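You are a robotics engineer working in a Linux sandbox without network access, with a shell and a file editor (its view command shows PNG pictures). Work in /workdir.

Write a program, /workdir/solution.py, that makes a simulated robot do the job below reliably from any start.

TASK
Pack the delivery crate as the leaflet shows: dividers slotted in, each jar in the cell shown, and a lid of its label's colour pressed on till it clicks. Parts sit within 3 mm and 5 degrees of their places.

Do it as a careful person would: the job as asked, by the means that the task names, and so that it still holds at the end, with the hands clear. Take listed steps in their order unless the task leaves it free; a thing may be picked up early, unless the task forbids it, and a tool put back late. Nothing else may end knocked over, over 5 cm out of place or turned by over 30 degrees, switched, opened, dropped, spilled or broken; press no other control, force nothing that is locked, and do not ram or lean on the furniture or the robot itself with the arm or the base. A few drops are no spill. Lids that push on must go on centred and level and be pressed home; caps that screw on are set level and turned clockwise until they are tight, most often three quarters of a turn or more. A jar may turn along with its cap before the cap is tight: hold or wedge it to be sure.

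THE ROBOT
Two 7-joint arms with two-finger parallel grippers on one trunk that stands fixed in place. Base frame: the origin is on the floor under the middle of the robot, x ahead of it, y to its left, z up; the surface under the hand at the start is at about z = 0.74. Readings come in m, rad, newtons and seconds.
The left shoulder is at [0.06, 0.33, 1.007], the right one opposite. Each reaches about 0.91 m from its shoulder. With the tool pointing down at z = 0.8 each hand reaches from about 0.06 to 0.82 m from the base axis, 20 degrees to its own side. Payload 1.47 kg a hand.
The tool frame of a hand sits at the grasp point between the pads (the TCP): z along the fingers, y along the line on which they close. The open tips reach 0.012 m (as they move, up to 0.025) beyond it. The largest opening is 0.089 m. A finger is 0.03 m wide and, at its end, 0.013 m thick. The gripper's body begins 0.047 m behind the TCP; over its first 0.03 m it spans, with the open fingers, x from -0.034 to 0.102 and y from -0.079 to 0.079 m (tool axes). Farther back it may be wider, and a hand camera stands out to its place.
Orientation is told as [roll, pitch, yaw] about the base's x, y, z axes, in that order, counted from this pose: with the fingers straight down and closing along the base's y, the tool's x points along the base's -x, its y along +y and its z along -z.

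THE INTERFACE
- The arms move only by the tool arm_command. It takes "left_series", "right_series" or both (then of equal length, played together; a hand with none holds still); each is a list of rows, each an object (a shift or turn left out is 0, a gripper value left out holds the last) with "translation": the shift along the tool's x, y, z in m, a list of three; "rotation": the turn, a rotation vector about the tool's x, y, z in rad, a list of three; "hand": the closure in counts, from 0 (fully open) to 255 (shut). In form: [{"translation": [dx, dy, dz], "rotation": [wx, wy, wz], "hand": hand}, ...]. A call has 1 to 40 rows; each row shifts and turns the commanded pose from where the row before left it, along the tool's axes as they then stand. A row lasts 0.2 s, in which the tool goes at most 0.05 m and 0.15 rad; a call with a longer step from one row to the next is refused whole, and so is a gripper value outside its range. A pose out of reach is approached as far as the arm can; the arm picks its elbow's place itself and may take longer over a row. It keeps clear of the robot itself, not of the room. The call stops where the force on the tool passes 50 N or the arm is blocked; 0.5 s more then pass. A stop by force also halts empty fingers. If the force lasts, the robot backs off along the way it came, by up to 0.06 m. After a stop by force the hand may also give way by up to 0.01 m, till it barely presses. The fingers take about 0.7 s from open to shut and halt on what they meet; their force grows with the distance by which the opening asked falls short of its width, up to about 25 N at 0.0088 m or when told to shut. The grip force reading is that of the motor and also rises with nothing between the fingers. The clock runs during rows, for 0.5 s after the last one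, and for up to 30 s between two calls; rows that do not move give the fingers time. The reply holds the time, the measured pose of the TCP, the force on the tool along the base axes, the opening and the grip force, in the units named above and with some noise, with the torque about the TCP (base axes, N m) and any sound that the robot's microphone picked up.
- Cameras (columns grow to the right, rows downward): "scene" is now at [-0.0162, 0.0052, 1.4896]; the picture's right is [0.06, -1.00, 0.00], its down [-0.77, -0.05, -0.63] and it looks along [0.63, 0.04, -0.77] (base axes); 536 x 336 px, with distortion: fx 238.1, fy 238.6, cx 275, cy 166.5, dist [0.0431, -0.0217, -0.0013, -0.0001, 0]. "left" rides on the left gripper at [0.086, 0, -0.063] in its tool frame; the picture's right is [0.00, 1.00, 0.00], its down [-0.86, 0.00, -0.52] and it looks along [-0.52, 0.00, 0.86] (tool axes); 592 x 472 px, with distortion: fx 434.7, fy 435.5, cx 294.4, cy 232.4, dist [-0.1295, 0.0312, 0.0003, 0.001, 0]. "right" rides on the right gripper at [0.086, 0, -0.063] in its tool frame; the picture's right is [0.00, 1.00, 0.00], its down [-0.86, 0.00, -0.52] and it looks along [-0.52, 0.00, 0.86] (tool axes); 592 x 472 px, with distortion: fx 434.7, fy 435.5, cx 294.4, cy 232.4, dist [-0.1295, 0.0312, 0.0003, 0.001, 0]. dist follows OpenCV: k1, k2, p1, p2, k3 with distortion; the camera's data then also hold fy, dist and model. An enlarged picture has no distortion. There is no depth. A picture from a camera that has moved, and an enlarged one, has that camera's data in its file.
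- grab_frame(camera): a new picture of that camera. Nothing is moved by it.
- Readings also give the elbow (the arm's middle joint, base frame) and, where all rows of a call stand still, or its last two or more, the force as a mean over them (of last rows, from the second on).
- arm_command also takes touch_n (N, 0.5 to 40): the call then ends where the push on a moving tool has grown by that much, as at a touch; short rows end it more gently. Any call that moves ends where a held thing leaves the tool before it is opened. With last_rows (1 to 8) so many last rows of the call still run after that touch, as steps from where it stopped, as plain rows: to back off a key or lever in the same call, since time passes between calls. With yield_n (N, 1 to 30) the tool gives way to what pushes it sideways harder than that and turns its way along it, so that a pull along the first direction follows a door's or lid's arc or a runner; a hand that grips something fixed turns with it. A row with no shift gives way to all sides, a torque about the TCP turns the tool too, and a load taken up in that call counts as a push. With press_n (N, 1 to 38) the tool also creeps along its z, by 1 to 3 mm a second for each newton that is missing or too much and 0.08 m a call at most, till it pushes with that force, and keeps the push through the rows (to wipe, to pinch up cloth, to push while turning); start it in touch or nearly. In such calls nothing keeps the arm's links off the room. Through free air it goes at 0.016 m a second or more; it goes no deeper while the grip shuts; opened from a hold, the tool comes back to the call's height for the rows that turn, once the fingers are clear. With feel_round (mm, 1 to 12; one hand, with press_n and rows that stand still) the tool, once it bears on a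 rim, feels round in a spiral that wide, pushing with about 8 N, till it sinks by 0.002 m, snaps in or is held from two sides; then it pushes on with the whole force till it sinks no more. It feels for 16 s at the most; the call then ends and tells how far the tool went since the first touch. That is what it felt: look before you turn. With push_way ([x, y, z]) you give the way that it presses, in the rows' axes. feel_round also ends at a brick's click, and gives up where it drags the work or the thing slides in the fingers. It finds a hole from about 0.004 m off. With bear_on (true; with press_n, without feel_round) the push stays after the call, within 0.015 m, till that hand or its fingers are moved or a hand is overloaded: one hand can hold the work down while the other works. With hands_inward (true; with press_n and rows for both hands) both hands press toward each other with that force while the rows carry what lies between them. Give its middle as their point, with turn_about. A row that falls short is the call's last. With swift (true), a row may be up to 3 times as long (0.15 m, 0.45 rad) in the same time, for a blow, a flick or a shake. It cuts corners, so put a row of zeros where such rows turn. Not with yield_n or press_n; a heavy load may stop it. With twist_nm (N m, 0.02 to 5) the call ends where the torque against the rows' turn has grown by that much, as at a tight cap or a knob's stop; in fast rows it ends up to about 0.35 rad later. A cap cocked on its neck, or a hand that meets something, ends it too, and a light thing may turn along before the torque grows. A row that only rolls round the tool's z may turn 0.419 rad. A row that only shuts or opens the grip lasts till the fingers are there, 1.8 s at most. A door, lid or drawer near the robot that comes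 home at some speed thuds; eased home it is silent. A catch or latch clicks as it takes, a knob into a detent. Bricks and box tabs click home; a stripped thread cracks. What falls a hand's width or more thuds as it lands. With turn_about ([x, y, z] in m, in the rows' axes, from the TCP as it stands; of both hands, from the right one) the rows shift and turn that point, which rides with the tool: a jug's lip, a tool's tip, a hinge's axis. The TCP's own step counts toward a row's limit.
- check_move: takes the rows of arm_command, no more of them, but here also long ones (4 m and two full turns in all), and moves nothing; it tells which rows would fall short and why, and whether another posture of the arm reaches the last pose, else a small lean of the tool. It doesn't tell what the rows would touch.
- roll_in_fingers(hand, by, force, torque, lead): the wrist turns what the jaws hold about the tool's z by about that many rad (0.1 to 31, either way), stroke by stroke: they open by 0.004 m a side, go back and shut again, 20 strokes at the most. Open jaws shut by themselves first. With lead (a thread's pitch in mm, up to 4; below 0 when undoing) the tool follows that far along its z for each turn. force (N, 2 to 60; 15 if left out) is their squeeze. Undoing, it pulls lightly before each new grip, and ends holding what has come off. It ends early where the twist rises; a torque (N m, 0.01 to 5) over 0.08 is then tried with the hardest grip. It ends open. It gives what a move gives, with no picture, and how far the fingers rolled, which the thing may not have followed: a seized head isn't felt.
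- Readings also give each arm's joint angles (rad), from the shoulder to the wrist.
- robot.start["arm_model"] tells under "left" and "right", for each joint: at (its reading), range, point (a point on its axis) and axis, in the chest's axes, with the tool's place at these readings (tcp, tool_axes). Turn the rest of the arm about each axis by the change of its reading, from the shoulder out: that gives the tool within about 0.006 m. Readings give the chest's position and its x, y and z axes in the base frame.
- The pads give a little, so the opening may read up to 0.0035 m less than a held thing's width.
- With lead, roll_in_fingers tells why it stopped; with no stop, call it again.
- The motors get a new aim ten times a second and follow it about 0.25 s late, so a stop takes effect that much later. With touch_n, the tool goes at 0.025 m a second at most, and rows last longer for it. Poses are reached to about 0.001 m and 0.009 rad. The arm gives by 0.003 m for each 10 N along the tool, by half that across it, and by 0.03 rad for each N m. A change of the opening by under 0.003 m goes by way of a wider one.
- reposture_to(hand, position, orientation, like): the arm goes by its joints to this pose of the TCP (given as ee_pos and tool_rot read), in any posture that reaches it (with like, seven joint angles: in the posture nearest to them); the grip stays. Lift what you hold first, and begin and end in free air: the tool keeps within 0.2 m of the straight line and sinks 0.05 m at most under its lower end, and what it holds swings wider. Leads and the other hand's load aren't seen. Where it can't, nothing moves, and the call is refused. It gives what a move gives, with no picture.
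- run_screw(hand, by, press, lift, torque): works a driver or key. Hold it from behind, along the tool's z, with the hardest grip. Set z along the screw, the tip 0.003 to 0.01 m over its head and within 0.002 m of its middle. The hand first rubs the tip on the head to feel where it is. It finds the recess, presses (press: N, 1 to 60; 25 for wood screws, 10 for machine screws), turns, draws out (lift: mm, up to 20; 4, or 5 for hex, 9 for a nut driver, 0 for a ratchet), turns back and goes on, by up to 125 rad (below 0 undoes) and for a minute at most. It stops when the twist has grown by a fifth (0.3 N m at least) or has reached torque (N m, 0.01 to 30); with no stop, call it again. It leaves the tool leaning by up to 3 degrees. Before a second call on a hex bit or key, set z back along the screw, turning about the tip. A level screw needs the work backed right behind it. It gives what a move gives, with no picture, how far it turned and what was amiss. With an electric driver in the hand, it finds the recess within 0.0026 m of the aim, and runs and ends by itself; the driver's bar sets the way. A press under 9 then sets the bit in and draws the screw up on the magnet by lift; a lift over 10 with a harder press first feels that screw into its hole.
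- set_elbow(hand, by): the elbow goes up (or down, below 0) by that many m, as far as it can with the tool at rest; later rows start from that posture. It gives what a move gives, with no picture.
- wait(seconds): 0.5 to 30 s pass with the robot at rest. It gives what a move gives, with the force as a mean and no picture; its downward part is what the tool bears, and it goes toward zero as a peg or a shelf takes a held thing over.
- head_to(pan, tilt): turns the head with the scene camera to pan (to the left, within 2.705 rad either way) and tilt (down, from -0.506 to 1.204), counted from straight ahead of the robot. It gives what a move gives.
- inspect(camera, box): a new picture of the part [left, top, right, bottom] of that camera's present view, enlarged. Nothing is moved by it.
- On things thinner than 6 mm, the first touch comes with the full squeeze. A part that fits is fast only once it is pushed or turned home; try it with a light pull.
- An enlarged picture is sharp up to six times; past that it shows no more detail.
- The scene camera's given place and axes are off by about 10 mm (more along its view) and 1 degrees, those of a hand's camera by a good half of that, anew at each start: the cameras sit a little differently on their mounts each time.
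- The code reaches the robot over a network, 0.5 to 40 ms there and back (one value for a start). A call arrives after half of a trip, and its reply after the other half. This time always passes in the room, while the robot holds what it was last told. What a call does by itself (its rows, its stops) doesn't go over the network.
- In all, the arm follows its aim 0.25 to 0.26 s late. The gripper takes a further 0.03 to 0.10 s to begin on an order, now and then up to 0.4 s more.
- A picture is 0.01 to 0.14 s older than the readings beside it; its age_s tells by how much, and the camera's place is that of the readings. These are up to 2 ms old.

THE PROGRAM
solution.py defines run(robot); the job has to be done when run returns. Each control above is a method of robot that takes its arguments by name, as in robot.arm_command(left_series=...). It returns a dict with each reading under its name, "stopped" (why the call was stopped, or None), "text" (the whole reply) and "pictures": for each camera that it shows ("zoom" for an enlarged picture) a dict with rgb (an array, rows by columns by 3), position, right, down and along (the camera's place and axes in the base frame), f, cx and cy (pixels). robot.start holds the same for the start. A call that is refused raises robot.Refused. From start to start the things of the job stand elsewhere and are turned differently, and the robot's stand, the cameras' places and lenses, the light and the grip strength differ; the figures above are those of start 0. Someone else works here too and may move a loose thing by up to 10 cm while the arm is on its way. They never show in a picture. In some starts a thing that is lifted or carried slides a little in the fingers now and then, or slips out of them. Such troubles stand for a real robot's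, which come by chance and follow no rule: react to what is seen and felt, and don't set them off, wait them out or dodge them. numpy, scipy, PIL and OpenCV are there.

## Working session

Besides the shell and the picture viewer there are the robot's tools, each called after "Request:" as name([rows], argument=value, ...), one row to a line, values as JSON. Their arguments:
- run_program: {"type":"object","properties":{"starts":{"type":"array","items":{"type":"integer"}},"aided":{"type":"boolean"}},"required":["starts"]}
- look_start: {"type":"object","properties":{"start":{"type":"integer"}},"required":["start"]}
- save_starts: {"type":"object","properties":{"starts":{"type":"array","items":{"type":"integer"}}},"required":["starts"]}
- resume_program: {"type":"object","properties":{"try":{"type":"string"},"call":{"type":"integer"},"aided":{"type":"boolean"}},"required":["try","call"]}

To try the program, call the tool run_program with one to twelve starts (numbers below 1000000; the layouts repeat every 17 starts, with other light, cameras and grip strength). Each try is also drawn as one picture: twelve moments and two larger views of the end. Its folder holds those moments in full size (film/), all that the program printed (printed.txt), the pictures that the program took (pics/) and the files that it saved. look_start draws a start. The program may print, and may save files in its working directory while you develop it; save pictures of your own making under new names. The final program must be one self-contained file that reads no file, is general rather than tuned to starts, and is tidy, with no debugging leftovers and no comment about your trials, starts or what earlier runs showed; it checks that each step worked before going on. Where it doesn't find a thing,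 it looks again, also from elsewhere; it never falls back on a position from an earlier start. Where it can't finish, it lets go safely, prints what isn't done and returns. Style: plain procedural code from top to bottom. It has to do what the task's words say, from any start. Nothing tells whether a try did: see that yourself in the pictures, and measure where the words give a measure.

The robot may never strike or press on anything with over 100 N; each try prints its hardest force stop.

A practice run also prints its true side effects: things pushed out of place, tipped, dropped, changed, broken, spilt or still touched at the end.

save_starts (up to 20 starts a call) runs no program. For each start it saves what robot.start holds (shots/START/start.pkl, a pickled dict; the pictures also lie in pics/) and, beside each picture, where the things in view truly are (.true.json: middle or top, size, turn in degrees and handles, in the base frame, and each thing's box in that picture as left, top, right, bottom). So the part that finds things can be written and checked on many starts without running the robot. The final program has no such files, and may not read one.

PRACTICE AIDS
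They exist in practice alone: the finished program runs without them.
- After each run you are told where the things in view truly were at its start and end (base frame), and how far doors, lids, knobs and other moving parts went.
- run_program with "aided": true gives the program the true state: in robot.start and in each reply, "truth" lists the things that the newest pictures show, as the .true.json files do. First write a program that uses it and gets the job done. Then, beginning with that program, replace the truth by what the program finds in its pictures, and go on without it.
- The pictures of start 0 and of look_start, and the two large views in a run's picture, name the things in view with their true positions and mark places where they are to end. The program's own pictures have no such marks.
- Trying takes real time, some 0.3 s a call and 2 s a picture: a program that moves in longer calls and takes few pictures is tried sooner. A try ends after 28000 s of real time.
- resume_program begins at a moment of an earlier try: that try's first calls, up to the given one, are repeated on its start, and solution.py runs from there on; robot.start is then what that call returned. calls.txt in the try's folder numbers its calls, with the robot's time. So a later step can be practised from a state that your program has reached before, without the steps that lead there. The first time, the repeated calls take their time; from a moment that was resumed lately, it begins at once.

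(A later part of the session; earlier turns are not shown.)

```bash
cd /workdir && cat src/70_take.py
```

```text
# ---------------------------------------------------------------- taking parts up

def close_on(robot, hand, thing, tool, width):
    """Shuts the fingers on a part that they were to grip with the tool at a pose, and notes how they hold it."""
    opening = set_opening(robot, hand, 0)
    log('  shut', diff(tool_of(hand), tool)[:3], st(hand))  #dev
    if not -0.004 < opening - width < 0.0015:
        raise Trouble(f"the fingers did not close on the {thing['kind']}")
    # The pads bring the part to their middle; along them it stays where it was.
    miss = inverse(tool_of(hand)) @ tool
    hold = frame(miss[:3, 3] * (1, 0, 1), rot(rotvec(miss[:3, :3]) * (0, 1, 0))) @ inverse(tool) @ thing["pose"]
    known["held"] = {"hand": hand, "thing": thing, "hold": hold, "width": width, "from": thing["pose"], "failures": 0}


def grip(robot, hand, thing, tool):
    """Closes the fingers on a part that rests somewhere; one that stands gets a last look from just above."""
    width = stance(thing["kind"], thing["pose"])[2][1]
    stands = tilt_of(thing["pose"]) < 6 * DEG
    grasp, up = inverse(upright(thing["pose"])) @ tool, unit(UP - tool[2, 1] * tool[:3, 1])
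    log('grasp', thing["kind"], thing.get("colour"), hand, six(tool)[:3], 'lean %.0f yaw %.0f' % (tipping(tool) / DEG, tip_and_yaw(hand, tool)[1] / DEG), 'room %.1f' % (1e3 * clearance(tool, obstacles(tool, thing), to_take(width), width)))  #dev
    travel(robot, hand, shifted(tool, up * 0.045 + UP * (RISE - 0.045)))
    set_opening(robot, hand, to_take(width))
    touched = feel_to(robot, hand, tool[:3, 3] + up * 0.045, 2, 0.005)
    if stands:
        known['tag'] = 'hover'  #dev
        if not thing.get("astray") and (thing["kind"] != "jar" or tipping(tool) < 25 * DEG):
            try:
                refit_thing([look(robot, hand)], thing, 0.006)
            except Trouble:
                # A packed part has only just been measured and cannot have left its cell.
                if "place" not in thing:
                    raise
        thing["pose"] = upright(thing["pose"])
        tool = thing["pose"] @ grasp
    settle(robot, hand, shifted(tool, up * 0.042), 0.001, 2)
    for short, step in ((0.012, 0.004), (0, 0.0015)):
        touched = touched or feel_to(robot, hand, tool[:3, 3] + up * short, 2, step)
    if touched and (tool_of(hand)[:3, 3] - tool[:3, 3]) @ up > 0.003:
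        known["felt"].append(apply(tool_of(hand), [(0, s * (to_take(width) / 2 + 0.007), finger_reach(width)) for s in (-1, 1)]))
        raise Trouble("the fingers met something")
    close_on(robot, hand, thing, tool, width)


def shove(robot, part):
    """Makes room round a part that the fingers cannot get at, by pushing it or the crate beside it a little way."""
    thing, way, far, hand, tool = choose_shove(part)
    log('shove', thing["kind"], six(thing["pose"]), way, far, hand, apply(tool, UP * finger_reach(0)) * 1e3, tipping(tool) / DEG)  #dev
    travel(robot, hand, shifted(tool, UP * RISE))
    set_opening(robot, hand, 0)
    if all(lower(robot, hand, tool[2, 3] + 0.008, 2, step) for step in (0.005, 0.002)):
        known["missed"][hand].append(tool)
    else:
        settle(robot, hand, shifted(tool, UP * 0.007), 0.001, 2)
        if lower(robot, hand, tool[2, 3], 1.5, 0.0008):
            log('  rests', diff(tool_of(hand), tool), st(hand))  #dev
            settle(robot, hand, shifted(tool_of(hand), UP * 0.0015), tries=1)
        log('  from', diff(tool_of(hand), tool)[:3])  #dev
        start = tool_of(hand)
        if feel_to(robot, hand, start[:3, 3] + way * (far + 0.006), 4 if thing is part else 12, 0.003):
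            known["missed"][hand].append(tool)
        log('  shoved', diff(tool_of(hand), tool)[:3], known["reading"]["stopped"])  #dev
        move_thing(thing, shifted(thing["pose"], way * max(apart(tool_of(hand), start) - 0.006, 0)))
    lift(robot, hand, RISE)
    if thing is not part:
        park(robot, hand)
        seek_crate(middle_zoom(robot, thing["pose"][1, 3]))


def pull_free(robot):
    """Frees the held lid from a tray's rim on which it is jammed: a long, steady pull while the other hand holds the tray down."""
    puller = known["held"]["hand"]
    hand, pull = OTHER[puller], min(18, 0.8 * known["reading"][puller + "_grip_force"])
    force = force_after(robot, puller, -UP * 0.006, 4)
    start, tool = tool_of(puller), choose_pin(hand)
    if tool is None:
        let_go(robot)
        raise Trouble("the tray cannot be held down")
    try:
        log('  pin', six(tool)[:3], tipping(tool) / DEG, pull)  #dev
        set_opening(robot, hand, 0)
        move(robot, hand, shifted(tool, UP * 0.16) @ frame(-UP * 0.1), shifted(tool, UP * 0.07))
        lower(robot, hand, tool[2, 3] - 0.012, 3, 0.003)
        play(robot, hand, rest(15), press_n=36, push_way=(-UP @ tool_of(hand)[:3, :3]).tolist(), bear_on=True)
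        for _ in range(80):
            force = force_after(robot, puller, (0.0003 * (force + UP * pull)).clip(-0.004, 0.004), 20)
            log('  pull', diff(tool_of(puller), start)[:3], force, known["reading"][puller + "_torque"], known["reading"][hand + "_contact_force"])  #dev
            # The lid may swing in the fingers and still hang on the rim, so it is free only well above it.
            if force[2] > -JAMMED and tool_of(puller)[2, 3] > start[2, 3] + 0.04:
                return
        raise Trouble("the lid does not come off the tray")
    except Trouble:
        if known["held"]:
            let_go(robot)
        raise
    finally:
        lift(robot, hand, 0.07)
        move(robot, hand, shifted(tool_of(hand), UP * 0.09) @ frame(-UP * 0.1))
        park(robot, hand)


def pick(robot, kind, colour, goal):
    """Lifts a loose part of a kind and colour: a stray one first, else the one that is easiest to put at the goal."""
    def grasp_for(thing):
        merit, hand, tool = choose_grasp(thing, goal)
        if hand is None:
            merit, hand, tool = choose_grasp(thing)
            merit = max(merit, -0.02) - 0.02
        return merit, hand, tool

    def promise(thing):
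        return (0.05 if thing.get("astray") else grasp_for(thing)[0]) - 0.03 * sum(thing is other for other in known["tried"])

    thing = max(loose(kind, colour), key=promise)
    known["tried"].append(thing)
    try:
        for _ in range(4):
            if thing.get("astray"):
                scrutinise(robot, thing)
            else:
                known['tag'] = 'view'  #dev
                _, hand, tool = grasp_for(thing)
                hand = hand or ("left" if thing["pose"][1, 3] > 0 else "right")
                view = examine(robot, hand, thing, None if tool is None else tip_and_yaw(hand, tool)[1])
                refit_thing([view], thing, 0.024)
                if kind == "lid":
                    refit_trays([view])
            _, hand, tool = grasp_for(thing)
            if hand is not None:
                break
            shove(robot, thing)
        else:
            raise Trouble(f"there is no way to grip the {kind}")
        grip(robot, hand, thing, tool)
        if kind == "lid" and force_after(robot, hand, UP * 0.006, 5)[2] < -JAMMED:
            pull_free(robot)
    except Trouble:
        thing["astray"] = True
        raise
    thing["astray"] = False
    known.update(tried=[], sought=[])
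    lift(robot, hand, goal_rise(thing["pose"]))


def carry(robot, goal):
    """Carries the held thing to above a goal, and returns the turn with which it is to be set there."""
    tool = choose_placing(goal)
    if tool is None:
        raise Trouble("there is no room for the hand")
    travel(robot, known["held"]["hand"], shifted(tool, UP * goal_rise(goal)))
    return inverse(goal) @ tool @ known["held"]["hold"]


def tool_for(pose):
    """The tool pose at which the held thing has a pose."""
    return pose @ inverse(known["held"]["hold"])


def let_go(robot, place=None):
    """Opens the fingers, notes the thing as packed if it has reached its place, and lifts the hand clear."""
    hand, thing, width = (known["held"][key] for key in ("hand", "thing", "width"))
    thing["pose"], known["held"] = upright(held_pose()), None
    if place is not None:
        thing["place"], thing["pose"][2, 3] = place, TABLE + place[2, 3]
    set_opening(robot, hand, to_leave(width))
    lift(robot, hand, goal_rise(thing["pose"]) + 0.005)


def set_down(robot, tool, doubt):
    """Lowers the held thing till it stands; the ground must be met within the doubt of the tool's height."""
    hand = known["held"]["hand"]
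    early = lower(robot, hand, tool[2, 3] + doubt + 0.002, 2, 0.004)
    if not early:
        settle(robot, hand, shifted(tool, UP * (doubt + 0.002)))
    stands = not early and lower(robot, hand, tool[2, 3] - doubt - 0.004, 3, 0.001)
    log('  down', diff(tool_of(hand), tool), early, stands, st(hand)[-60:])  #dev
    if not stands:
        raise Trouble("it did not come to stand where it should")


def spare_spots(thing):
    """Where the held thing could be stood, the best first: on a tray, or for a divider in the rack."""
    if thing["kind"] in DIVIDERS:
        spots = [known["held"]["from"]] + [pose for _, pose in rack_places(things_of("rack")[0]["pose"])]
        taken = [other["pose"] for other in things_of(*DIVIDERS) if other is not thing]
        return [spot for spot in spots if tilt_of(spot) < DEG and not count_near(spot, taken)]
    spots = tray_spots(0.04)
    rooms = [np.linalg.norm((obstacles(spot, thing) - spot[:3, 3])[:, :2], axis=1).min() for spot in spots]
    return [spot for room, spot in sorted(zip(rooms, spots), key=lambda entry: 0.1 * apart(entry[1], held_pose()) - entry[0]) if room > 0.04]


def free_spot(goal):
    """A spot where the held thing can be stood, and taken from to the goal with another grasp; or None."""
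    thing = known["held"]["thing"]
    for spot in spare_spots(thing):
        thing["pose"] = spot
        if not count_near(spot, known["unfit"]) and choose_placing(spot) is not None and choose_grasp(thing, goal)[1] is not None:
            return spot
    return None


def set_aside(robot, spot):
    """Stands the held thing on a spot."""
    log('aside', six(spot))  #dev
    thing = known["held"]["thing"]
    known["unfit"].append(spot)
    set_down(robot, tool_for(spot @ carry(robot, spot)), 0.012 if thing["kind"] in ROUND else 0.006)
    known["unfit"].pop()
    let_go(robot)
    thing["pose"][2, 3] = spot[2, 3]


def hand_over(robot):
    """Passes the held part to the other hand, so that it hangs the right way up."""
    giver, thing, given = (known["held"][key] for key in ("hand", "thing", "width"))
    taker, width, origin = OTHER[giver], KINDS[thing["kind"]]["size"][1], known["held"]["from"]
    offering, taking = choose_meeting()
    if offering is None:
        raise Trouble(f"the {thing['kind']} cannot be passed to the other hand")
    log('meet', giver, six(offering), six(taking))  #dev
    travel(robot, giver, frame(offering[:3, 3], tool_of(giver)[:3, :3]))
    move(robot, giver, offering, step=0.025)
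    grasp = inverse(offering @ known["held"]["hold"]) @ taking
    set_opening(robot, taker, WIDE_OPEN)
    move(robot, taker, taking @ frame(-UP * 0.11))
    known['tag'] = 'meet'  #dev
    refit_held([look(robot, hand) for hand in SIDE])
    thing["pose"] = held_pose()
    taking = thing["pose"] @ grasp
    set_opening(robot, taker, to_take(width) + 0.004)
    move(robot, taker, taking @ frame(-UP * 0.045), step=0.02)
    settle(robot, taker, taking @ frame(-UP * 0.045), 0.001, 2)
    try:
        if feel_to(robot, taker, taking[:3, 3], 2, 0.003):
            raise Trouble("the hands met")
        close_on(robot, taker, thing, taking, width)
    finally:
        leaving = giver if holds(taker) else taker
        set_opening(robot, leaving, to_take(given if holds(taker) else width))
        move(robot, leaving, tool_of(leaving) @ frame(-UP * 0.1), step=0.01)
        park(robot, leaving)
    known["held"]["from"] = origin
```

```bash
cd /workdir && cat src/75_put.py src/80_run.py
```

```text
# ---------------------------------------------------------------- putting parts in their places

def slot_in(robot, place, again):
    """Lowers the held divider into its slots; where it catches, it is measured again and tried a little aside."""
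    hand, thing, crate = known["held"]["hand"], known["held"]["thing"], known["crate"]
    along = 0.0
    for attempt, aside in enumerate((0, 0, 0.0005, -0.0005, 0.001, -0.001)):
        if attempt or again:
            # Over the crate's far half the scene camera sees it side-on, each time before another background.
            show = shifted(crate["pose"], (0.03, 0, 0.06 + 0.01 * (attempt % 3)))
            lower(robot, hand, tool_for(show @ carry(robot, show))[2, 3], 2, 0.005)
            known['tag'] = 'faceon'  #dev
            refit_held([crate_zoom(robot)])
            lift(robot, hand, 0.05)
        turn = carry(robot, crate["pose"] @ place)
        entry = (CRATE_H - CRATE_FLOOR if thing["kind"] == "long divider" else HIGH) + 0.0025
        if feel_to(robot, hand, tool_for(crate["pose"] @ place @ turn)[:3, 3] + UP * (entry + 0.008), 2, 0.005):
            log('  early touch', six(held_pose()))  #dev
            lift(robot, hand, 0.05)
            continue
        known['tag'] = 'over'  #dev
        refit_crate([look(robot, hand), crate_zoom(robot)])
        # A short divider has to meet the long one's notch as well as its own slots.
        towards = sum(((inverse(crate["pose"]) @ other["pose"])[:3, 3] * (0.4, 0.4, 0)
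                       for other in things_of("long divider") if other is not thing), np.zeros(3))
        tool = tool_for(crate["pose"] @ shifted(place, towards.clip(-0.0004, 0.0004)) @ turn @ frame((along, aside, 0)))
        settle(robot, hand, shifted(tool, UP * entry))
        log('  try', along, aside, diff(tool_of(hand), tool))  #dev
        for height, force in ((0.038, 2), (0.024, 2.5), (0.016, 2.5), (0.005, 4)):
            caught = all(lower(robot, hand, tool[2, 3] + height, force, 0.0012) for _ in range(2))
            play(robot, hand, rest(4))
            twist = known["reading"][hand + "_torque"] @ held_pose()[:3, 1]
            log('   at', height, diff(tool_of(hand), tool)[:3], caught, '%.2f' % twist, st(hand)[10:45])  #dev
            if caught or abs(twist) > 0.12:
                along += 0.0005 * np.sign(twist) * (abs(twist) > 0.12)
                break
        else:
            stands = lower(robot, hand, tool[2, 3] - 0.012, 6, 0.001)
            log('   floor', diff(tool_of(hand), tool)[:3], stands)  #dev
            if stands and tool_of(hand)[2, 3] < tool[2, 3] + 0.003:
                return let_go(robot, place)
        lift(robot, hand, tool[2, 3] + 0.1 - tool_of(hand)[2, 3])
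    raise Trouble("the divider did not go into its slots")


def stand_in(robot, place):
    """Stands the held jar in the middle of its cell."""
    hand, crate = known["held"]["hand"], known["crate"]
    turn = carry(robot, crate["pose"] @ place)
    known['tag'] = 'over'  #dev
    views = [crate_zoom(robot), look(robot, hand)]
    refit_held(views)
    refit_crate(views)
    tool = tool_for(crate["pose"] @ place @ turn)
    settle(robot, hand, shifted(tool, UP * 0.09), 0.001, 2)
    set_down(robot, tool, 0.005)
    let_go(robot, place)


def press_on(robot, place, again):
    """Sets the held lid level on the middle of its jar and presses it home."""
    hand, jar, seat = known["held"]["hand"], jar_under(place), frame(UP * LID_SEAT)
    if again:
        measure(robot, OTHER[hand], jar)
    turn = carry(robot, jar["pose"] @ seat)
    known['tag'] = 'over'  #dev
    views = [look(robot, hand), crate_zoom(robot)]
    refit_held(views[:1])
    refit_crate(views)
    tool = tool_for(jar["pose"] @ seat @ turn)
    settle(robot, hand, shifted(tool, UP * 0.03), 0.001, 1)
    if lower(robot, hand, tool[2, 3] + 0.017, 2, 0.003):
        raise Trouble("something is in the lid's way")
    known["heard"] = ""
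    for aside in 0.001 * np.array([(0, 0), (0, 0), (1, 0), (-1, 0), (0, 1), (0, -1)])[:6 if again else 2]:
        settle(robot, hand, shifted(tool, (*aside, 0.016)))
        lower(robot, hand, tool[2, 3] - 0.012, 2, 0.001)
        log('  press', aside, diff(tool_of(hand), tool), st(hand)[-30:])  #dev
        if tool_of(hand)[2, 3] < tool[2, 3] + 0.006:
            break
        lift(robot, hand, 0.005)
    else:
        raise Trouble("the lid catches on the jar's rim")
    for force in (12, 24):
        lower(robot, hand, tool[2, 3] - 0.012, 4 if "snap" in known["heard"] else force, 0.001)
        log('  press', force, diff(tool_of(hand), tool)[:3], st(hand)[-30:])  #dev
        if "snap" in known["heard"]:
            return let_go(robot, place)
    raise Trouble("the lid did not click")


def jar_under(place):
    return next(jar for jar in packed("jar") if apart(jar["place"], place) < 0.01)


def measure(robot, hand, thing):
    """Measures a packed part and the crate with an empty hand's camera and the scene camera."""
    known['tag'] = 'after'  #dev
    views = [examine(robot, hand, thing, tip_and_yaw(hand, tool_of(hand))[1]), crate_zoom(robot)]
    refit_crate(views)
    refit_thing(views, thing)


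def confirm(robot, hand, thing):
    """Measures a packed part in its place; a jar that is not well within its limits is eased over."""
    for last in (False, False, True):
        measure(robot, hand, thing)
        far, angle = misplacement(thing)
        log('PLACED', thing["kind"], thing.get("colour"), six(inverse(known["crate"]["pose"] @ thing["place"]) @ thing["pose"])[:5], '%.1f %.1f' % (far * 1e3, angle / DEG))  #dev
        if far < (0.003 if last or thing["kind"] in DIVIDERS else 0.0016) and angle < 3 * DEG:
            return
        goal = known["crate"]["pose"] @ thing["place"]
        _, hand, tool = choose_grasp(thing, goal)
        if last or hand is None or thing["kind"] in DIVIDERS:
            break
        grip(robot, hand, thing, tool)
        lift(robot, hand, 0.005)
        set_down(robot, tool_for(flat(*goal[:3, 3], yaw_of(held_pose()))), 0.003)
        let_go(robot, thing["place"])
    raise Trouble(f"the {thing['kind']} does not sit in its place")


# ---------------------------------------------------------------- the job

def back_off(robot):
    """After a step that failed, opens empty fingers that are shut and lifts the hands over everything."""
    for hand in SIDE:
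        lowest = apply(held_pose(), KINDS[known["held"]["thing"]["kind"]]["points"])[:, 2].min() if holds(hand) else tool_of(hand)[2, 3] - 0.025
        if not holds(hand) and known["reading"][hand + "_grip_force"] > 10:
            set_opening(robot, hand, known["reading"][hand + "_width"] + 0.012)
        if lowest < TABLE + RISE - 0.01:
            lift(robot, hand, TABLE + RISE - lowest)


def forget_failures():
    """Clears the notes of what did not work: parts tried, places searched, spots unfit to stand on, touches and missed poses."""
    known.update(tried=[], sought=[], unfit=[], felt=[], missed={hand: [] for hand in SIDE})


def keep_trying(robot, step, tries):
    """Does a step till it works; it is told how often it has failed."""
    for attempt in range(tries):
        try:
            if attempt:
                back_off(robot)
            return step(robot, attempt)
        except Trouble as trouble:
            log('TROUBLE', trouble, known["reading"]["stopped"], known["heard"][-20:])  #dev
            reason = trouble
    raise reason


def fetch(robot, kind, colour, goal):
    """Gets a part into a hand that holds it the right way for putting it at the goal."""
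    for _ in range(5):
        if not known["held"]:
            pick(robot, kind, colour, goal)
        if tipping(tool_for(goal)) < (KINDS[kind]["lean"] + 4) * DEG and choose_placing(goal) is not None:
            return
        spot = free_spot(goal)
        if spot is None:
            hand_over(robot)
        else:
            set_aside(robot, spot)
    raise Trouble("no grasp reaches its place")


def pack(robot, attempt, kind, colour, place):
    """Brings one part to its place in the crate and makes sure that it sits there."""
    thing, held = next((thing for thing in packed(kind) if thing["place"] is place), None), known["held"]
    if thing is None and held:
        # A hold that keeps failing is given up: the part is laid down and taken anew.
        held["failures"] += 1
        if held["failures"] > 2:
            withdraw(robot, held["failures"] - 3)
            held["thing"]["astray"] = True
    if thing is None and not loose(kind, colour) and attempt > 2:
        known["things"].append({"kind": kind, "colour": colour, "pose": known["crate"]["pose"], "astray": True})
    if attempt:
        survey(robot, attempt - 1)
    if thing is None or is_held(thing):
        if not known["held"] and not loose(kind, colour):
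            raise Trouble(f"no loose {kind} for it is in sight")
        fetch(robot, kind, colour, jar_under(place)["pose"] @ frame(UP * LID_SEAT) if kind == "lid" else known["crate"]["pose"] @ place)
        known["hand"], thing = known["held"]["hand"], known["held"]["thing"]
        if kind in DIVIDERS:
            slot_in(robot, place, attempt > 0)
        elif kind == "jar" or "place" in thing:
            stand_in(robot, place)
        else:
            press_on(robot, place, attempt > 0)
    try:
        confirm(robot, known["hand"], thing)
    except Trouble:
        # A jar or divider that fails its check twice is taken out again like any stray part.
        thing["doubted"] = not thing.get("doubted")
        if not thing["doubted"] and kind != "lid" and not is_held(thing):
            del thing["place"]
            thing["astray"] = True
        raise
    forget_failures()


def leaflet_steps():
    """The parts in the leaflet's order, as (name, kind, colour, place in the crate)."""
    steps = [("the long divider", "long divider", None, flat(0, 0, CRATE_FLOOR))]
    steps += [(f"short divider {k + 1}", "short divider", None, flat((k - 1) * PITCH, 0, CRATE_FLOOR, np.pi / 2)) for k in range(3)]
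    for row, name in enumerate(("back", "front")):
        cells = [(known["plan"][4 * row + k], flat((k - 1.5) * PITCH, (0.5 - row) * PITCH, CRATE_FLOOR)) for k in range(4)]
        # Each hand begins with the cell farthest from it: the jars come from the left, the lids from the right.
        cells.sort(key=lambda cell: (known["crate"]["pose"] @ cell[1])[1, 3])
        steps += [(f"the {name} row's {colour} jar", "jar", colour, place) for colour, place in cells]
        steps += [(f"the {name} row's {colour} lid", "lid", colour, shifted(place, UP * LID_SEAT)) for colour, place in cells[::-1]]
    return steps


def check_all(robot, attempt):
    """Looks over the packed crate once more, and sees to every lid that is not plainly in its place."""
    park(robot, *SIDE)
    known['tag'] = 'end'  #dev
    seek_crate(middle_zoom(robot, known["crate"]["pose"][1, 3]))
    view = crate_zoom(robot)
    refit_crate([view])
    for lid in packed("lid"):
        refit_thing([view], lid)
        log('FINAL', lid["colour"], six(inverse(known["crate"]["pose"] @ lid["place"]) @ lid["pose"])[:3])  #dev
    for lid in packed("lid"):
        if misplacement(lid)[0] > 0.0022:
            confirm(robot, known["hand"], lid)


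def withdraw(robot, attempt):
    """Puts back what is still held and parks both hands."""
    back_off(robot)
    if known["held"]:
        hand, origin = known["held"]["hand"], known["held"]["from"]
        if attempt == 0:
            origin = origin @ carry(robot, origin)
        lower(robot, hand, tool_for(origin)[2, 3] - 0.02, 3, 0.002)
        let_go(robot)
    park(robot, *SIDE)


def run(robot):
    robot = Spy(robot)  #dev
    crate = {"kind": "crate", "pose": np.eye(4)}
    known.update(reading=robot.start, heard="", held=None, hand="right", crate=crate, things=[crate],
                 offset={hand: np.zeros(6) for hand in SIDE}, mount={camera: np.zeros(6) for camera in CAMERAS},
                 balance={camera: np.ones(3) for camera in CAMERAS})
    forget_failures()
    for camera in CAMERAS:
        known["scene"] = make_view(robot.start["pictures"][camera], camera, robot.start)
    to_do = ["the dividers", "the jars", "the lids"]
    try:
        keep_trying(robot, withdraw, 2)
        for step in (measure_crate, read_leaflet, find_dividers, find_parts):
            keep_trying(robot, step, 5)
        steps = leaflet_steps()
        to_do = [step[0] for step in steps] + ["the last check"]
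        for _, kind, colour, place in steps:
            checkpoint(len(to_do))  #dev
            keep_trying(robot, functools.partial(pack, kind=kind, colour=colour, place=place), 9)
            to_do.pop(0)
        keep_trying(robot, check_all, 3)
        print("The crate is packed.")
    except Trouble as trouble:
        print(f"Stopped because {trouble}. Not done: {', '.join(to_do)}.")
    finally:  #dev
        dump()  #dev
    try:
        keep_trying(robot, withdraw, 3)
    except Trouble as trouble:
        print(f"The hands are not parked because {trouble}.")
```

```bash
cd /workdir && cat src/65_survey.py; ls runs | tail -14; cat tx.sh
```

```text
# ---------------------------------------------------------------- looking round

def middle_zoom(robot, y=0.0):
    return zoom(robot, (0.33, y - 0.27, TABLE), (0.80, y + 0.27, TABLE + 0.04))


def side_zoom(robot, hand):
    return zoom(robot, (0.38, -SIDE[hand] * 0.06, TABLE), (0.95, SIDE[hand] * 0.65, TABLE + 0.06))


def close_zoom(robot, pose):
    return zoom(robot, pose[:3, 3] - (0.12, 0.165, 0), pose[:3, 3] + (0.1, 0.165, 0.12))


def crate_zoom(robot):
    return close_zoom(robot, known["crate"]["pose"])


def look_from(robot, hand, tool):
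    """The picture of an empty hand's camera from a tool pose."""
    if known["reading"][hand + "_width"] < WIDE_OPEN - 0.005:
        set_opening(robot, hand, WIDE_OPEN)
    travel(robot, hand, tool)
    return look(robot, hand)


def measure_crate(robot, attempt):
    """Finds the crate and which way it faces, and sets the cameras right by looking at it from several sides."""
    known['tag'] = 'zc'  #dev
    aside = (0, -0.12, 0.12)[attempt % 3]
    known["mount"] = {camera: np.zeros(6) for camera in CAMERAS}
    first = middle_zoom(robot, aside)
    crate, share = find_crate(first)
    if share < 0.6:
        raise Trouble("the crate is not in sight")
    views = []
    known['tag'] = 'cal'  #dev
    for hand in SIDE:
        for yaw, lean, distance, x, y in ((90, 0, 0.33, 0, 0.03), (180, 0, 0.28, 0.045, -0.03), (180, 0, 0.28, -0.045, 0.03),
                                          (270, 0, 0.33, 0, 0), (200, 30, 0.27, 0, 0)):
            tool = viewpoint(hand, crate[:3, 3] + (x, SIDE[hand] * y, CRATE_H), yaw, lean, distance)
            while stretch(hand, tool) > 0.635:
                tool = shifted(tool, (-0.007, SIDE[hand] * 0.007, 0))
            views.append(look_from(robot, hand, tool))
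        park(robot, hand)
    known['tag'] = 'zc'  #dev
    views.append(middle_zoom(robot, aside))
    before, share = match_crate(first, crate, 0.036)
    if refit(views[-1:], "wood", crate_shape, before, [1e-4] * 6, reaches=(1.5,))[1][0] < 0.8 * share:
        raise Trouble("the crate was moved while it was being measured")
    crate, shares = calibrate(views, crate, 0.054 if attempt else 0.036)
    log('cal', six(crate), np.array(shares))  #dev
    if min(np.median(np.reshape(shares[:-1], (2, -1)), 1)) < 0.7 or shares[-1] < max(0.9 * share, 0.85 - 0.03 * attempt):
        raise Trouble("the cameras do not agree about the crate")
    known["crate"]["pose"] = max((crate, crate @ flat(0, 0, 0, np.pi)), key=lambda pose: dots_on_front(views, pose))
    balance_colours(views, crate)
    log('balance', *known["balance"].values())  #dev
    log('dots', dots_on_front(views, crate), dots_on_front(views, crate @ flat(0, 0, 0, np.pi)))  #dev


def read_leaflet(robot, attempt):
    """Reads from the leaflet's plan which colour goes into which cell."""
    known['tag'] = 'zf'  #dev
    if attempt == 0:
        found = find_plan(zoom(robot, (0.80, -0.30, TABLE), (0.98, 0.26, 0.98)))
    else:
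        hand = "right" if attempt % 2 else "left"
        found = find_plan(look_from(robot, hand, viewpoint(hand, np.array([0.86, 0.05 * attempt - 0.15, 0.78]), 170, 52, 0.33)))
        park(robot, hand)
    if found is None:
        raise Trouble("the leaflet's plan cannot be read")
    known["plan"] = found[0]
    known["things"].append({"kind": "leaflet", "pose": found[1]})
    log('plan', found[0], six(found[1]))  #dev


def find_dividers(robot, attempt):
    """Finds the four dividers in their rack."""
    known['tag'] = 'zc'  #dev
    rack, share = find_rack(middle_zoom(robot, known["crate"]["pose"][1, 3] + (0, -0.12, 0.12)[attempt % 3]))
    log('rack', six(rack), share)  #dev
    if share < 0.5:
        raise Trouble("the dividers are not in sight")
    known["things"] += [{"kind": kind, "pose": pose} for kind, pose in rack_places(rack) + [("rack", rack)]]


def survey(robot, attempt):
    """Finds the crate, the trays and every loose part anew; with each attempt the hands look from other places."""
    park(robot, *SIDE)
    known['tag'] = 'zc'  #dev
    views = [middle_zoom(robot, known["crate"]["pose"][1, 3])]
    seek_crate(views[0])
    if known["held"]:
        return
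    note_rack(views[0])
    known["things"] = [thing for thing in known["things"] if thing["kind"] != "tray"]
    for hand in SIDE:
        known['tag'] = 'zs'  #dev
        views.append(side_zoom(robot, hand))
        tray, share = find_tray(views[-1], hand)
        log('  tray', hand, six(tray), '%.2f' % share)  #dev
        if share > 0.4:
            known["things"].append({"kind": "tray", "pose": tray})
    known['tag'] = 'side'  #dev
    for hand in SIDE:
        for x, y, yaw, lean in (((0.52, 0.36, 90, 0), (0.70, 0.30, 90, 0)), ((0.50, 0.30, 180, 0), (0.76, 0.25, 170, 50)),
                                ((0.55, 0.25, 270, 0), (0.72, 0.05, 135, 40)))[attempt % 3]:
            views.append(look_from(robot, hand, viewpoint(hand, np.array([x, SIDE[hand] * y, 0.78]), yaw, lean, 0.36)))
        park(robot, hand)
    sightings = note_round(views)
    refit_trays(views)
    for thing in known["things"]:
        if thing.get("astray"):
            # It is sought first where one like it stands, and also where it was last, for it may be hidden there.
            places = [(0, place) for place in stray_places(views, thing)] + [(0.12, thing["pose"])]
            places += [(-0.1, find["pose"]) for find in sightings if (find["kind"], find["colour"]) == (thing["kind"], thing.get("colour"))]
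            log('  stray places', thing["kind"], *[six(place[1])[:2].round() for place in places])  #dev
            thing["guess"] = min(places, key=lambda entry: entry[0] + apart(entry[1], thing["pose"]) + 0.25 * count_near(entry[1], known["sought"]))[1]


def find_parts(robot, attempt):
    """Looks round till every jar and lid has been seen, or the hands have looked from all their places."""
    survey(robot, attempt)
    if attempt < 2 and len(things_of(*ROUND)) < 2 * len(known["plan"]):
        raise Trouble("some parts are not in sight")


def examine(robot, hand, thing, yaw):
    """The picture of a standing thing from a hand's camera, which goes to a good place for it."""
    tool = choose_viewpoint(hand, thing, yaw)
    if tool is None:
        raise Trouble(f"the {thing['kind']} is out of reach")
    return look_from(robot, hand, tool)


def scrutinise(robot, thing):
    """Finds how a stray part lies, by looking at it from all sides that can be reached."""
    guess = thing.get("guess", thing["pose"])
    target = np.r_[guess[:2, 3], TABLE + 0.03]
    hand = "left" if target[1] > known["crate"]["pose"][1, 3] else "right"
    park(robot, *SIDE)
    known['tag'] = 'stray'  #dev
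    views = [close_zoom(robot, flat(*target[:2], TABLE))]
    for yaw in (45, 125, 205, 285):
        options = [(0.0001 * abs(lean) + 0.0001 * abs(turn), viewpoint(hand, target, yaw + turn, lean, 0.31))
                   for lean in (-8, 10, 35, 60) for turn in (0, -25, 25)]
        tool = best_tool(hand, options, None, WIDE_OPEN, rise=0)[1]
        if tool is not None:
            views.append(look_from(robot, hand, tool))
    refit_trays(views)
    known["sought"].append(guess)
    find_stray(views, thing, guess)
    known["sought"].pop()


026_start695
026_start696
027_start1020
027_start1021
027_start1023
027_start1024
027_start1025
027_start1026
027_start1028
027_start1029
027_start1030
027_start1032
027_start1034
027_start1035
#!/bin/sh
# ./tx.sh RUN from to hand
sed -n "/^#$2 /,/^#$3 /p" runs/$1/text.txt | grep -E "^#|^ ?stopped|$4_(ee_pos|contact_force|torque|width)|heard|^ ?[a-z]+ (hand|arm)" | tr '\n' ' ' | sed -E "s/#/\n#/g; s/$4_//g; s/contact_force/F/g" | cut -c1-${5:-260}; echo
```

```bash
cd /workdir && cat src/30_fit.py | sed -n 1,149p; cat sh2.py; ./lg.sh 027_start1032 | grep -n -E "TROUBLE|SLIP|held|stray|grasp" | head -80
```

```text
# ---------------------------------------------------------------- fitting shapes to the edges in pictures
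# A shape gives, for an eye's place in its own axes, the edge points that it shows, their
# tangents and the way into the face that they bound.

def line(a, b, inward, step=0.004, trim=0.001):
    a, b = np.array(a, float), np.array(b, float)
    length = np.linalg.norm(b - a)
    count = max(1, int(length / step))
    along = trim + (np.arange(count) + 0.5) / count * (length - 2 * trim)
    return np.c_[a + np.outer(along, unit(b - a)), np.tile(unit(b - a), (count, 1)), np.tile(inward, (count, 1))]


def edge_points(view, shape, pose, eye, blockers):
    """The shape's edge points that the view shows, with their pixels and inward normals."""
    edges = shape(apply(inverse(pose), eye[:3, 3]))
    points = apply(pose, edges[:, :3])
    pixels = project(view, points, eye)
    keep = in_picture(view, pixels)
    keep[keep] = ~hidden(points[keep], eye[:3, 3], hands_in(view) + list(blockers))
    edges, pixels = edges[keep], pixels[keep]
    along = project(view, apply(pose, edges[:, :3] + 1e-4 * edges[:, 3:6]), eye) - pixels
    inward = project(view, apply(pose, edges[:, :3] + 1e-4 * edges[:, 6:9]), eye) - pixels
    normals = unit(along)[:, ::-1] * [1, -1]
    normals *= np.where((normals * inward).sum(1) < 0, -1, 1)[:, None]
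    return edges[:, :3], pixels, normals


def rise(image, pixels, normals, gap):
    """How much the image rises along the normals; of an image with several layers, how much it changes."""
    change = sample(image, pixels + gap * normals) - sample(image, pixels - gap * normals)
    return change if image.ndim == 2 else np.linalg.norm(change, axis=-1)


def full_rise(view, name, pixels):
    """The rise that makes a clear edge at these pixels."""
    return 0.15 * sample(channel(view, "light"), pixels) if name in ("wood", "any") else np.full(pixels.shape[:-1], 0.05)


def nearest_edges(view, name, pixels, normals, reach):
    """For each point, the offset along its normal to the best edge within reach, and how clear that edge is."""
    offsets = np.arange(-reach - 1, reach + 1.01, 0.5)
    spots = pixels[:, None] + offsets[:, None] * normals[:, None]
    across = normals[:, None, ::-1] * [1, -1]
    profile = sum(rise(channel(view, name), spots + k * across, normals[:, None], 0.7) for k in (-1, 0, 1)) / 3
    peak = (profile[:, 1:-1] >= profile[:, :-2]) & (profile[:, 1:-1] > profile[:, 2:])
    merit = np.where(peak, profile[:, 1:-1], 0) * np.exp(-0.5 * (offsets[1:-1] / (0.7 * reach)) ** 2)
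    best, rows = merit.argmax(1) + 1, np.arange(len(pixels))
    a, b, c = profile[rows, best - 1], profile[rows, best], profile[rows, best + 1]
    fine = np.clip(0.5 * (a - c) / np.minimum(a - 2 * b + c, -1e-9), -0.5, 0.5)
    clear = np.clip(3 * b / full_rise(view, name, pixels) - 0.2, 0, 1)
    return offsets[best] + 0.5 * fine, np.where(merit.max(1) > 0, clear, 0)


def fit(sights, spread, reaches=(4, 2, 1.5), start=None):
    """Finds the numbers that lay shapes on the pictures' edges.

    A sight is (view, channel name, shape, place, blockers); place(numbers) gives the shape's and
    the camera's pose. spread tells how far from zero each number may be expected. Returns the
    numbers and, for each sight, the share of its points that lie on an edge.
    """
    spread = np.array(spread, float)
    x = np.zeros(len(spread)) if start is None else np.array(start, float)
    for reach in reaches:
        found = []
        for view, name, shape, place, blockers in sights:
            points, pixels, normals = edge_points(view, shape, *place(x), blockers)
            offsets, clear = nearest_edges(view, name, pixels, normals, reach)
            found.append((points, pixels + offsets[:, None] * normals, normals, clear))

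        def misses(numbers):
            parts = []
            for (view, _, _, place, _), (points, goals, normals, _) in zip(sights, found):
                pose, eye = place(numbers)
                parts.append(((project(view, apply(pose, points), eye) - goals) * normals).sum(1))
            return np.concatenate(parts)

        strength = np.concatenate([entry[3] for entry in found])
        miss = misses(x)
        change = np.array([(misses(x + step) - miss) / 1e-3 for step in np.diag(spread * 1e-3)]).T
        move = np.zeros(len(x))
        for scale in np.geomspace(reach, max(0.4, reach / 4), 6):
            weight = strength / (1 + ((miss + change @ move) / scale) ** 2) / 2
            move = np.linalg.solve(change.T @ (change * weight[:, None]) + np.eye(len(x)),
                                   -change.T @ (weight * miss) - x / spread)
        x = x + move * spread
    good = (np.abs(misses(x)) < 1.0) & (strength > 0.1)
    ends = np.cumsum([len(entry[0]) for entry in found])[:-1]
    return x, [part.sum() / max(len(part), 12) for part in np.split(good, ends)]


def match_scores(views, name, shape, pose, candidates, blockers=(), gap=1.5):
    """For poses near a given one, how much the shape's edges stand out in the views, from 0 to 1."""
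    candidates, total, count = np.array(candidates), np.zeros(len(candidates)), 0
    for view in views:
        eye = eye_of(view)
        points, _, normals = edge_points(view, shape, pose, eye, blockers)
        every = len(points) // 120 + 1
        points, normals = points[::every], normals[::every]
        for first in range(0, len(candidates), 2000):
            batch = candidates[first:first + 2000]
            pixels = project(view, points @ batch[:, :3, :3].transpose(0, 2, 1) + batch[:, None, :3, 3], eye)
            clear = np.tanh(rise(channel(view, name), pixels, normals, gap) / full_rise(view, name, pixels) / 1.5)
            total[first:first + 2000] += (clear * in_picture(view, pixels)).sum(1)
        count += len(points)
    return total / max(count, 12)


def best_match(views, name, shape, pose, candidates, blockers=(), gap=1.5):
    """Of a pose and others near it, the one whose edges stand out most in the views."""
    candidates = [pose] + list(candidates)
    return candidates[match_scores(views, name, shape, pose, candidates, blockers, gap).argmax()]


def around(pose, far, step, turns=(0,)):
    """Poses on a level grid around a pose."""
    grid = np.arange(-far, far + step / 2, step)
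    turned = [pose @ flat(0, 0, 0, turn) for turn in turns]
    return [shifted(one, (x, y, 0)) for one in turned for x in grid for y in grid]


def refit(views, name, shape, pose, spread, blockers=(), reaches=(4, 2, 1.5), about=None):
    """A thing's pose fitted to the views, and each view's share of edge points.

    The spread is meant in the thing's own axes, or in those of the pose given as about.
    """
    about = pose if about is None else about
    eyes, within = [eye_of(view) for view in views], inverse(about) @ pose
    x, shares = fit([(view, name, shape, lambda x, eye=eye: (about @ nudge(x) @ within, eye), blockers)
                     for view, eye in zip(views, eyes)], spread, reaches)
    return about @ nudge(x) @ within, shares


def follow(views, name, shape, pose, spread, blockers, candidates, gap, about=None, starts=1, bonus=lambda pose: 0):
    """Fits a thing where it was, or from the best few candidate poses if its share of edges and its bonus are greater there."""
    best = refit(views, name, shape, pose, spread, blockers, (3, 2, 1.5), about)
    bar, candidates = np.mean(best[1]) + bonus(best[0]) + 0.04, np.array(candidates)
    log('   stay', np.array(best[1]), '%.2f' % bonus(best[0])) if starts > 1 else None  #dev
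    scores = match_scores(views, name, shape, pose, candidates, blockers, gap)
    for _ in range(starts):
        start = candidates[scores.argmax()]
        scores[(np.abs(candidates - start)[:, :3] < (0.06, 0.06, 0.06, 0.004)).all((1, 2))] = -1
        moved = refit(views, name, shape, start, spread, blockers, (2.5 * gap, 1.5 * gap, 2, 1.5), about)
        log('      cand', diff(moved[0], pose), np.array(moved[1]), '%.2f' % bonus(moved[0])) if starts > 1 and known.get('verbose') else None  #dev
        if np.mean(moved[1]) + bonus(moved[0]) > bar:
            log('   moved', diff(moved[0], best[0]), np.array(moved[1]), np.array(best[1]), '%.2f' % bonus(moved[0]))  #dev
            best, bar = moved, np.mean(moved[1]) + bonus(moved[0])
    return best


# python3 sh2.py RUN scale cols call call ...   shows views by call number with known things drawn
from lo import *
import re; N=[int(n) for c in sys.argv[4:] for n in re.findall(r'\d+',c)]; S=shots(sys.argv[1],min(N),max(N)); ims=[];labs=[]
calls=[c for c in sys.argv[4:]]
for s in S:
    if str(s[6]) in calls or str(s[6])+'d' in calls or any('-' in c and int(c.split('-')[0])<=s[6]<=int(c.split('-')[1]) for c in calls):
        known.update(pickle.loads(s[4])); known['reading']=s[2]; v=make_view(*s[:3]); im=s[0]['rgb'][...,::-1].copy()
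        if str(s[6])+'d' in calls:
            for t in known['things']:
                if t['kind']=='leaflet': continue
                p=held_pose() if known['held'] and known['held']['thing'] is t else t['pose']
                try: draw(im,v,crate_shape if t['kind']=='crate' else KINDS[t['kind']]['shape'],p,bl=solids(p,t))
                except Exception as e: print(e)
        ims.append(im); labs.append('%d %s'%(s[6],s[3]))
mont(ims,int(sys.argv[3]),'tmp/a.png',float(sys.argv[2]),labs)
35: 155.1 #53 grasp long divider None right [644.74 -44.1 786.96] lean 0 yaw -88 room 8.0
49: 207.2 #86 grasp short divider None right [682.2 -75.92 788.99] lean 0 yaw -88 room 6.0
63: 262.9 #117 grasp short divider None right [718.05 -76.66 790.22] lean 5 yaw -88 room 6.5
77: 318.6 #148 grasp short divider None right [754.57 -89.49 792.76] lean 40 yaw -88 room 7.1
92: 391.5 #186 grasp jar blue left [488.97 464.77 811.93] lean 0 yaw 135 room 8.0
96: 416.1 #200 held [-0.18 -0.43 -0.44 -0.34 -0.35 0. ] [0.94 0.96]
103: 443.2 #212 grasp jar green left [660.01 174.9 813.1 ] lean 0 yaw 135 room 8.0
107: 463.8 #224 held [-0. -0.25 -4.53 -0.19 -0.2 -0. ] [1. 0.93]
114: 491.6 #236 grasp jar red left [500.18 326.51 813.42] lean 0 yaw 135 room 8.0
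117: 511.7 #248 held [ 1.42 -1.23 -0.38 -1.1 -1.1 0. ] [0.52 0.34]
120: 519.2 #250 TROUBLE it did not come to stand where it should stopped in row 18 (left hand): TOUCH 
122: 529.1 #256 held [ 0.08 0.08 -0.21 -0.01 -0.01 0. ] [0.44 0.46]
125: 537.0 #258 TROUBLE it did not come to stand where it should stopped in row 18 (left hand): TOUCH 
128: 549.8 #266 held [ 0.26 -0.1 0.03 -0.33 -0.34 0. ] [0.44 0.34]
131: 558.1 #268 TROUBLE it did not come to stand where it should stopped in row 18 (left hand): TOUCH 
151: 617.7 #291 stray places jar [934. 477.] [851. 372.] [498. 342.] [351. 378.] [503. 325.] [504. 332.]
154: 663.4 #302 stray jar [ 602.89 271.93 834.81 -135.9 -117.05 0.29] [1. 1. 1. 1. 1.] 0.19
155: 663.4 #302 stray jar [602. 272.51 743.81 0.69 0.2 81.48] [1. 1. 1. 1. 1.] 0.88
156: 663.4 #302 stray jar [503.1 331.49 743.44 -0.18 -0.58 -0. ] [0.8 0.78 1. 1. 1. ] 0.68
157: 663.4 #302 stray jar [502.18 331.77 834.43 179.82 0. 0.91] [0.8 0.78 1. 1. 1. ] 0.20
158: 663.4 #302 TROUBLE the jar is not to be found None 
182: 709.1 #324 stray places jar [935. 477.] [850. 373.] [498. 342.] [333. 311.] [507. 324.] [ 916. -169.] [ 892. -229.] [503. 325.] [501. 332.]
185: 755.0 #335 stray jar [ 602.73 271.7 835.19 -43.8 -173.96 -0.45] [1. 1. 1. 1. 1.] 0.16
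186: 755.0 #335 stray jar [601.9 272.38 744.19 0.84 -0.39 151.73] [1. 1. 1. 1. 1.] 0.79
187: 755.0 #335 stray jar [503.1 331.48 743.75 -0.03 -0.55 -0. ] [1. 0.71 1. 1. 1. ] 0.66
188: 755.0 #335 stray jar [502.22 331.53 834.75 179.97 0. 0.87] [1. 0.71 1. 1. 1. ] 0.19
189: 755.0 #335 TROUBLE the jar is not to be found None 
211: 796.3 #353 stray places jar [935. 478.] [850. 372.] [498. 342.] [518. 324.] [410. 364.] [383. -75.] [ 342. -106.] [503. 325.] [504. 332.]
213: 829.8 #355 grasp jar red left [602.13 271.88 813.39] lean 0 yaw 135 room 8.0
216: 849.9 #367 held [ 0.03 -0.61 -0.47 -0.11 -0.12 -0. ] [0.94 0.94]
223: 876.8 #382 grasp jar yellow left [477.26 175.53 813.69] lean 0 yaw 135 room 8.0
226: 895.2 #394 held [-0.42 -0.05 -0.65 -0.13 -0.15 -0. ] [0.87 0.93]
235: 926.5 #409 grasp lid yellow right [ 477.28 -360.6 765.59] lean 0 yaw -173 room 8.0
238: 950.0 #422 held [ 1.12 0.01 1.8 -0.05 0.31 0. ] [0.89]
247: 975.4 #435 grasp lid red right [ 674.81 -532.83 763.88] lean 0 yaw -98 room 8.0
250: 999.1 #448 held [ 0.15 -0.3 -0.18 -0.21 0.02 -0. ] [0.87]
257:1018.9 #462 grasp lid red right [550.52 -17.51 839.48] lean 0 yaw -121 room 3.8
266:1056.8 #481 grasp lid green right [ 497.57 -560.44 763.76] lean 0 yaw -135 room 8.0
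269:1080.0 #494 held [-0.61 -0.64 -0.43 0.07 -0.07 -0. ] [0.87]
278:1109.9 #510 grasp lid blue right [ 728.49 -436.85 765.37] lean 0 yaw -165 room 8.0
281:1136.0 #523 held [-0.39 -0.19 0.38 -0.25 0.94 0. ] [0.91]
285:1148.8 #531 TROUBLE the lid catches on the jar's rim None 
289:1167.9 #541 held [-0.23 -0.14 0.12 -0.02 0.08 0. ] [0.93]
297:1190.4 #555 grasp lid blue right [ 549.7 -157.43 839.51] lean 0 yaw -136 room 3.2
305:1239.5 #585 stray jar [ 503.21 331.44 834.69 -169.44 -60.04 1.3 ] [1. 1. 0.8 0.94 1. ] 0.24
306:1239.5 #585 stray jar [501.84 331.33 743.7 0.23 0.85 39.01] [1. 1. 0.8 0.94 1. ] 0.79
307:1239.5 #585 stray jar [410.28 369.74 739.07 3.73 -1.21 0. ] [0.17 0.2 0.25 0.19 0.11] 0.20
308:1239.5 #585 stray jar [ 408.36 363.83 829.86 -176.26 -0.01 -1.86] [0.17 0.2 0.25 0.19 0.11] 0.10
309:1239.5 #585 grasp jar red left [501.84 331.33 813.8 ] lean 0 yaw 137 room 8.0
311:1268.7 #596 held [-0.19 -1.08 0.74 -0.37 -0.05 0. ] [0.93 0.95]
318:1298.5 #611 grasp jar blue left [820.66 143.02 817.06] lean 25 yaw 135 room 8.0
325:1343.6 #632 grasp jar blue left [616.81 258.92 815.28] lean 0 yaw 135 room 8.0
328:1363.8 #644 held [-0.46 0.1 -2.04 -0.23 -0.26 -0. ] [0.83 0.9 ]
334:1384.8 #655 grasp jar blue right [478.67 -87.1 818.12] lean 0 yaw -136 room 7.1
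344:1435.1 #680 grasp jar yellow left [729.95 451.36 811.55] lean 0 yaw 135 room 8.0
348:1462.3 #694 held [-0.25 -0.25 -1.1 -0.19 -0.21 0. ] [0.87 0.93]
355:1490.4 #709 grasp jar green left [741. 349.13 813.06] lean 0 yaw 135 room 8.0
358:1513.6 #721 held [-0.37 -0.13 -0.07 -0.2 -0.2 0. ] [0.72 0.89]
385:1654.0 #771 TROUBLE there is no way to grip the lid None snap
396:1682.4 #789 stray places lid [331. 124.] [337. 127.] [ 479. -434.] [339. 44.] [ 493. -433.] [ 923. -201.] [ 502. -430.] [ 491. -445.] [ 492. -448.]
399:1727.7 #800 stray lid [ 490.95 -444.57 745.22 -4.59 4.12 -148.13] [0.79 0.81 0.57 0.74 0.57] 0.35
400:1727.7 #800 stray lid [ 491.94 -445.05 758.11 48.19 -169.52 -4.18] [0.77 0.78 0.58 0.78 0.53] -0.00
401:1727.7 #800 stray lid [ 491.02 -444.52 745.15 2.59 3.72 0.01] [0.8 0.81 0.59 0.74 0.57] 0.35
402:1727.7 #800 stray lid [ 491.89 -445.17 757.96 -177.44 0.02 5.61] [0.74 0.8 0.6 0.78 0.51] -0.03
403:1727.7 #800 grasp lid green right [ 491.02 -444.52 768.65] lean 0 yaw -142 room 4.1
409:1776.8 #821 held [-0.14 -0.32 -0.64 -0.14 0.18 -0. ] [0.86]
416:1795.2 #832 grasp lid green right [482.08 53.37 839.47] lean 0 yaw -143 room 3.8
425:1838.7 #855 grasp lid yellow right [ 570.16 -370.15 765.22] lean 0 yaw -135 room 8.0
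428:1862.4 #868 held [ 0.08 -0.12 0.42 -0.63 0.64 -0. ] [0.86]
435:1881.7 #882 grasp lid yellow right [479.92 -16.08 839.48] lean 0 yaw -136 room 3.3
458:2009.1 #929 grasp lid blue right [ 490.75 -282.13 766.08] lean 0 yaw -218 room 1.5
461:2033.0 #942 held [ 0.17 -0.31 1.07 0.36 0.47 0. ] [0.92]
465:2048.1 #953 TROUBLE the lid catches on the jar's rim None 
472:2079.2 #971 held [ 0.03 0.1 0.16 -0.06 -0.06 0. ] [0.83]
483:2112.8 #990 grasp lid red right [ 800.39 -190.52 766.86] lean 15 yaw -135 room 8.0
486:2141.5 #1003 held [ 0.29 0.07 0.28 -0.17 0.15 0.01] [0.79]
```

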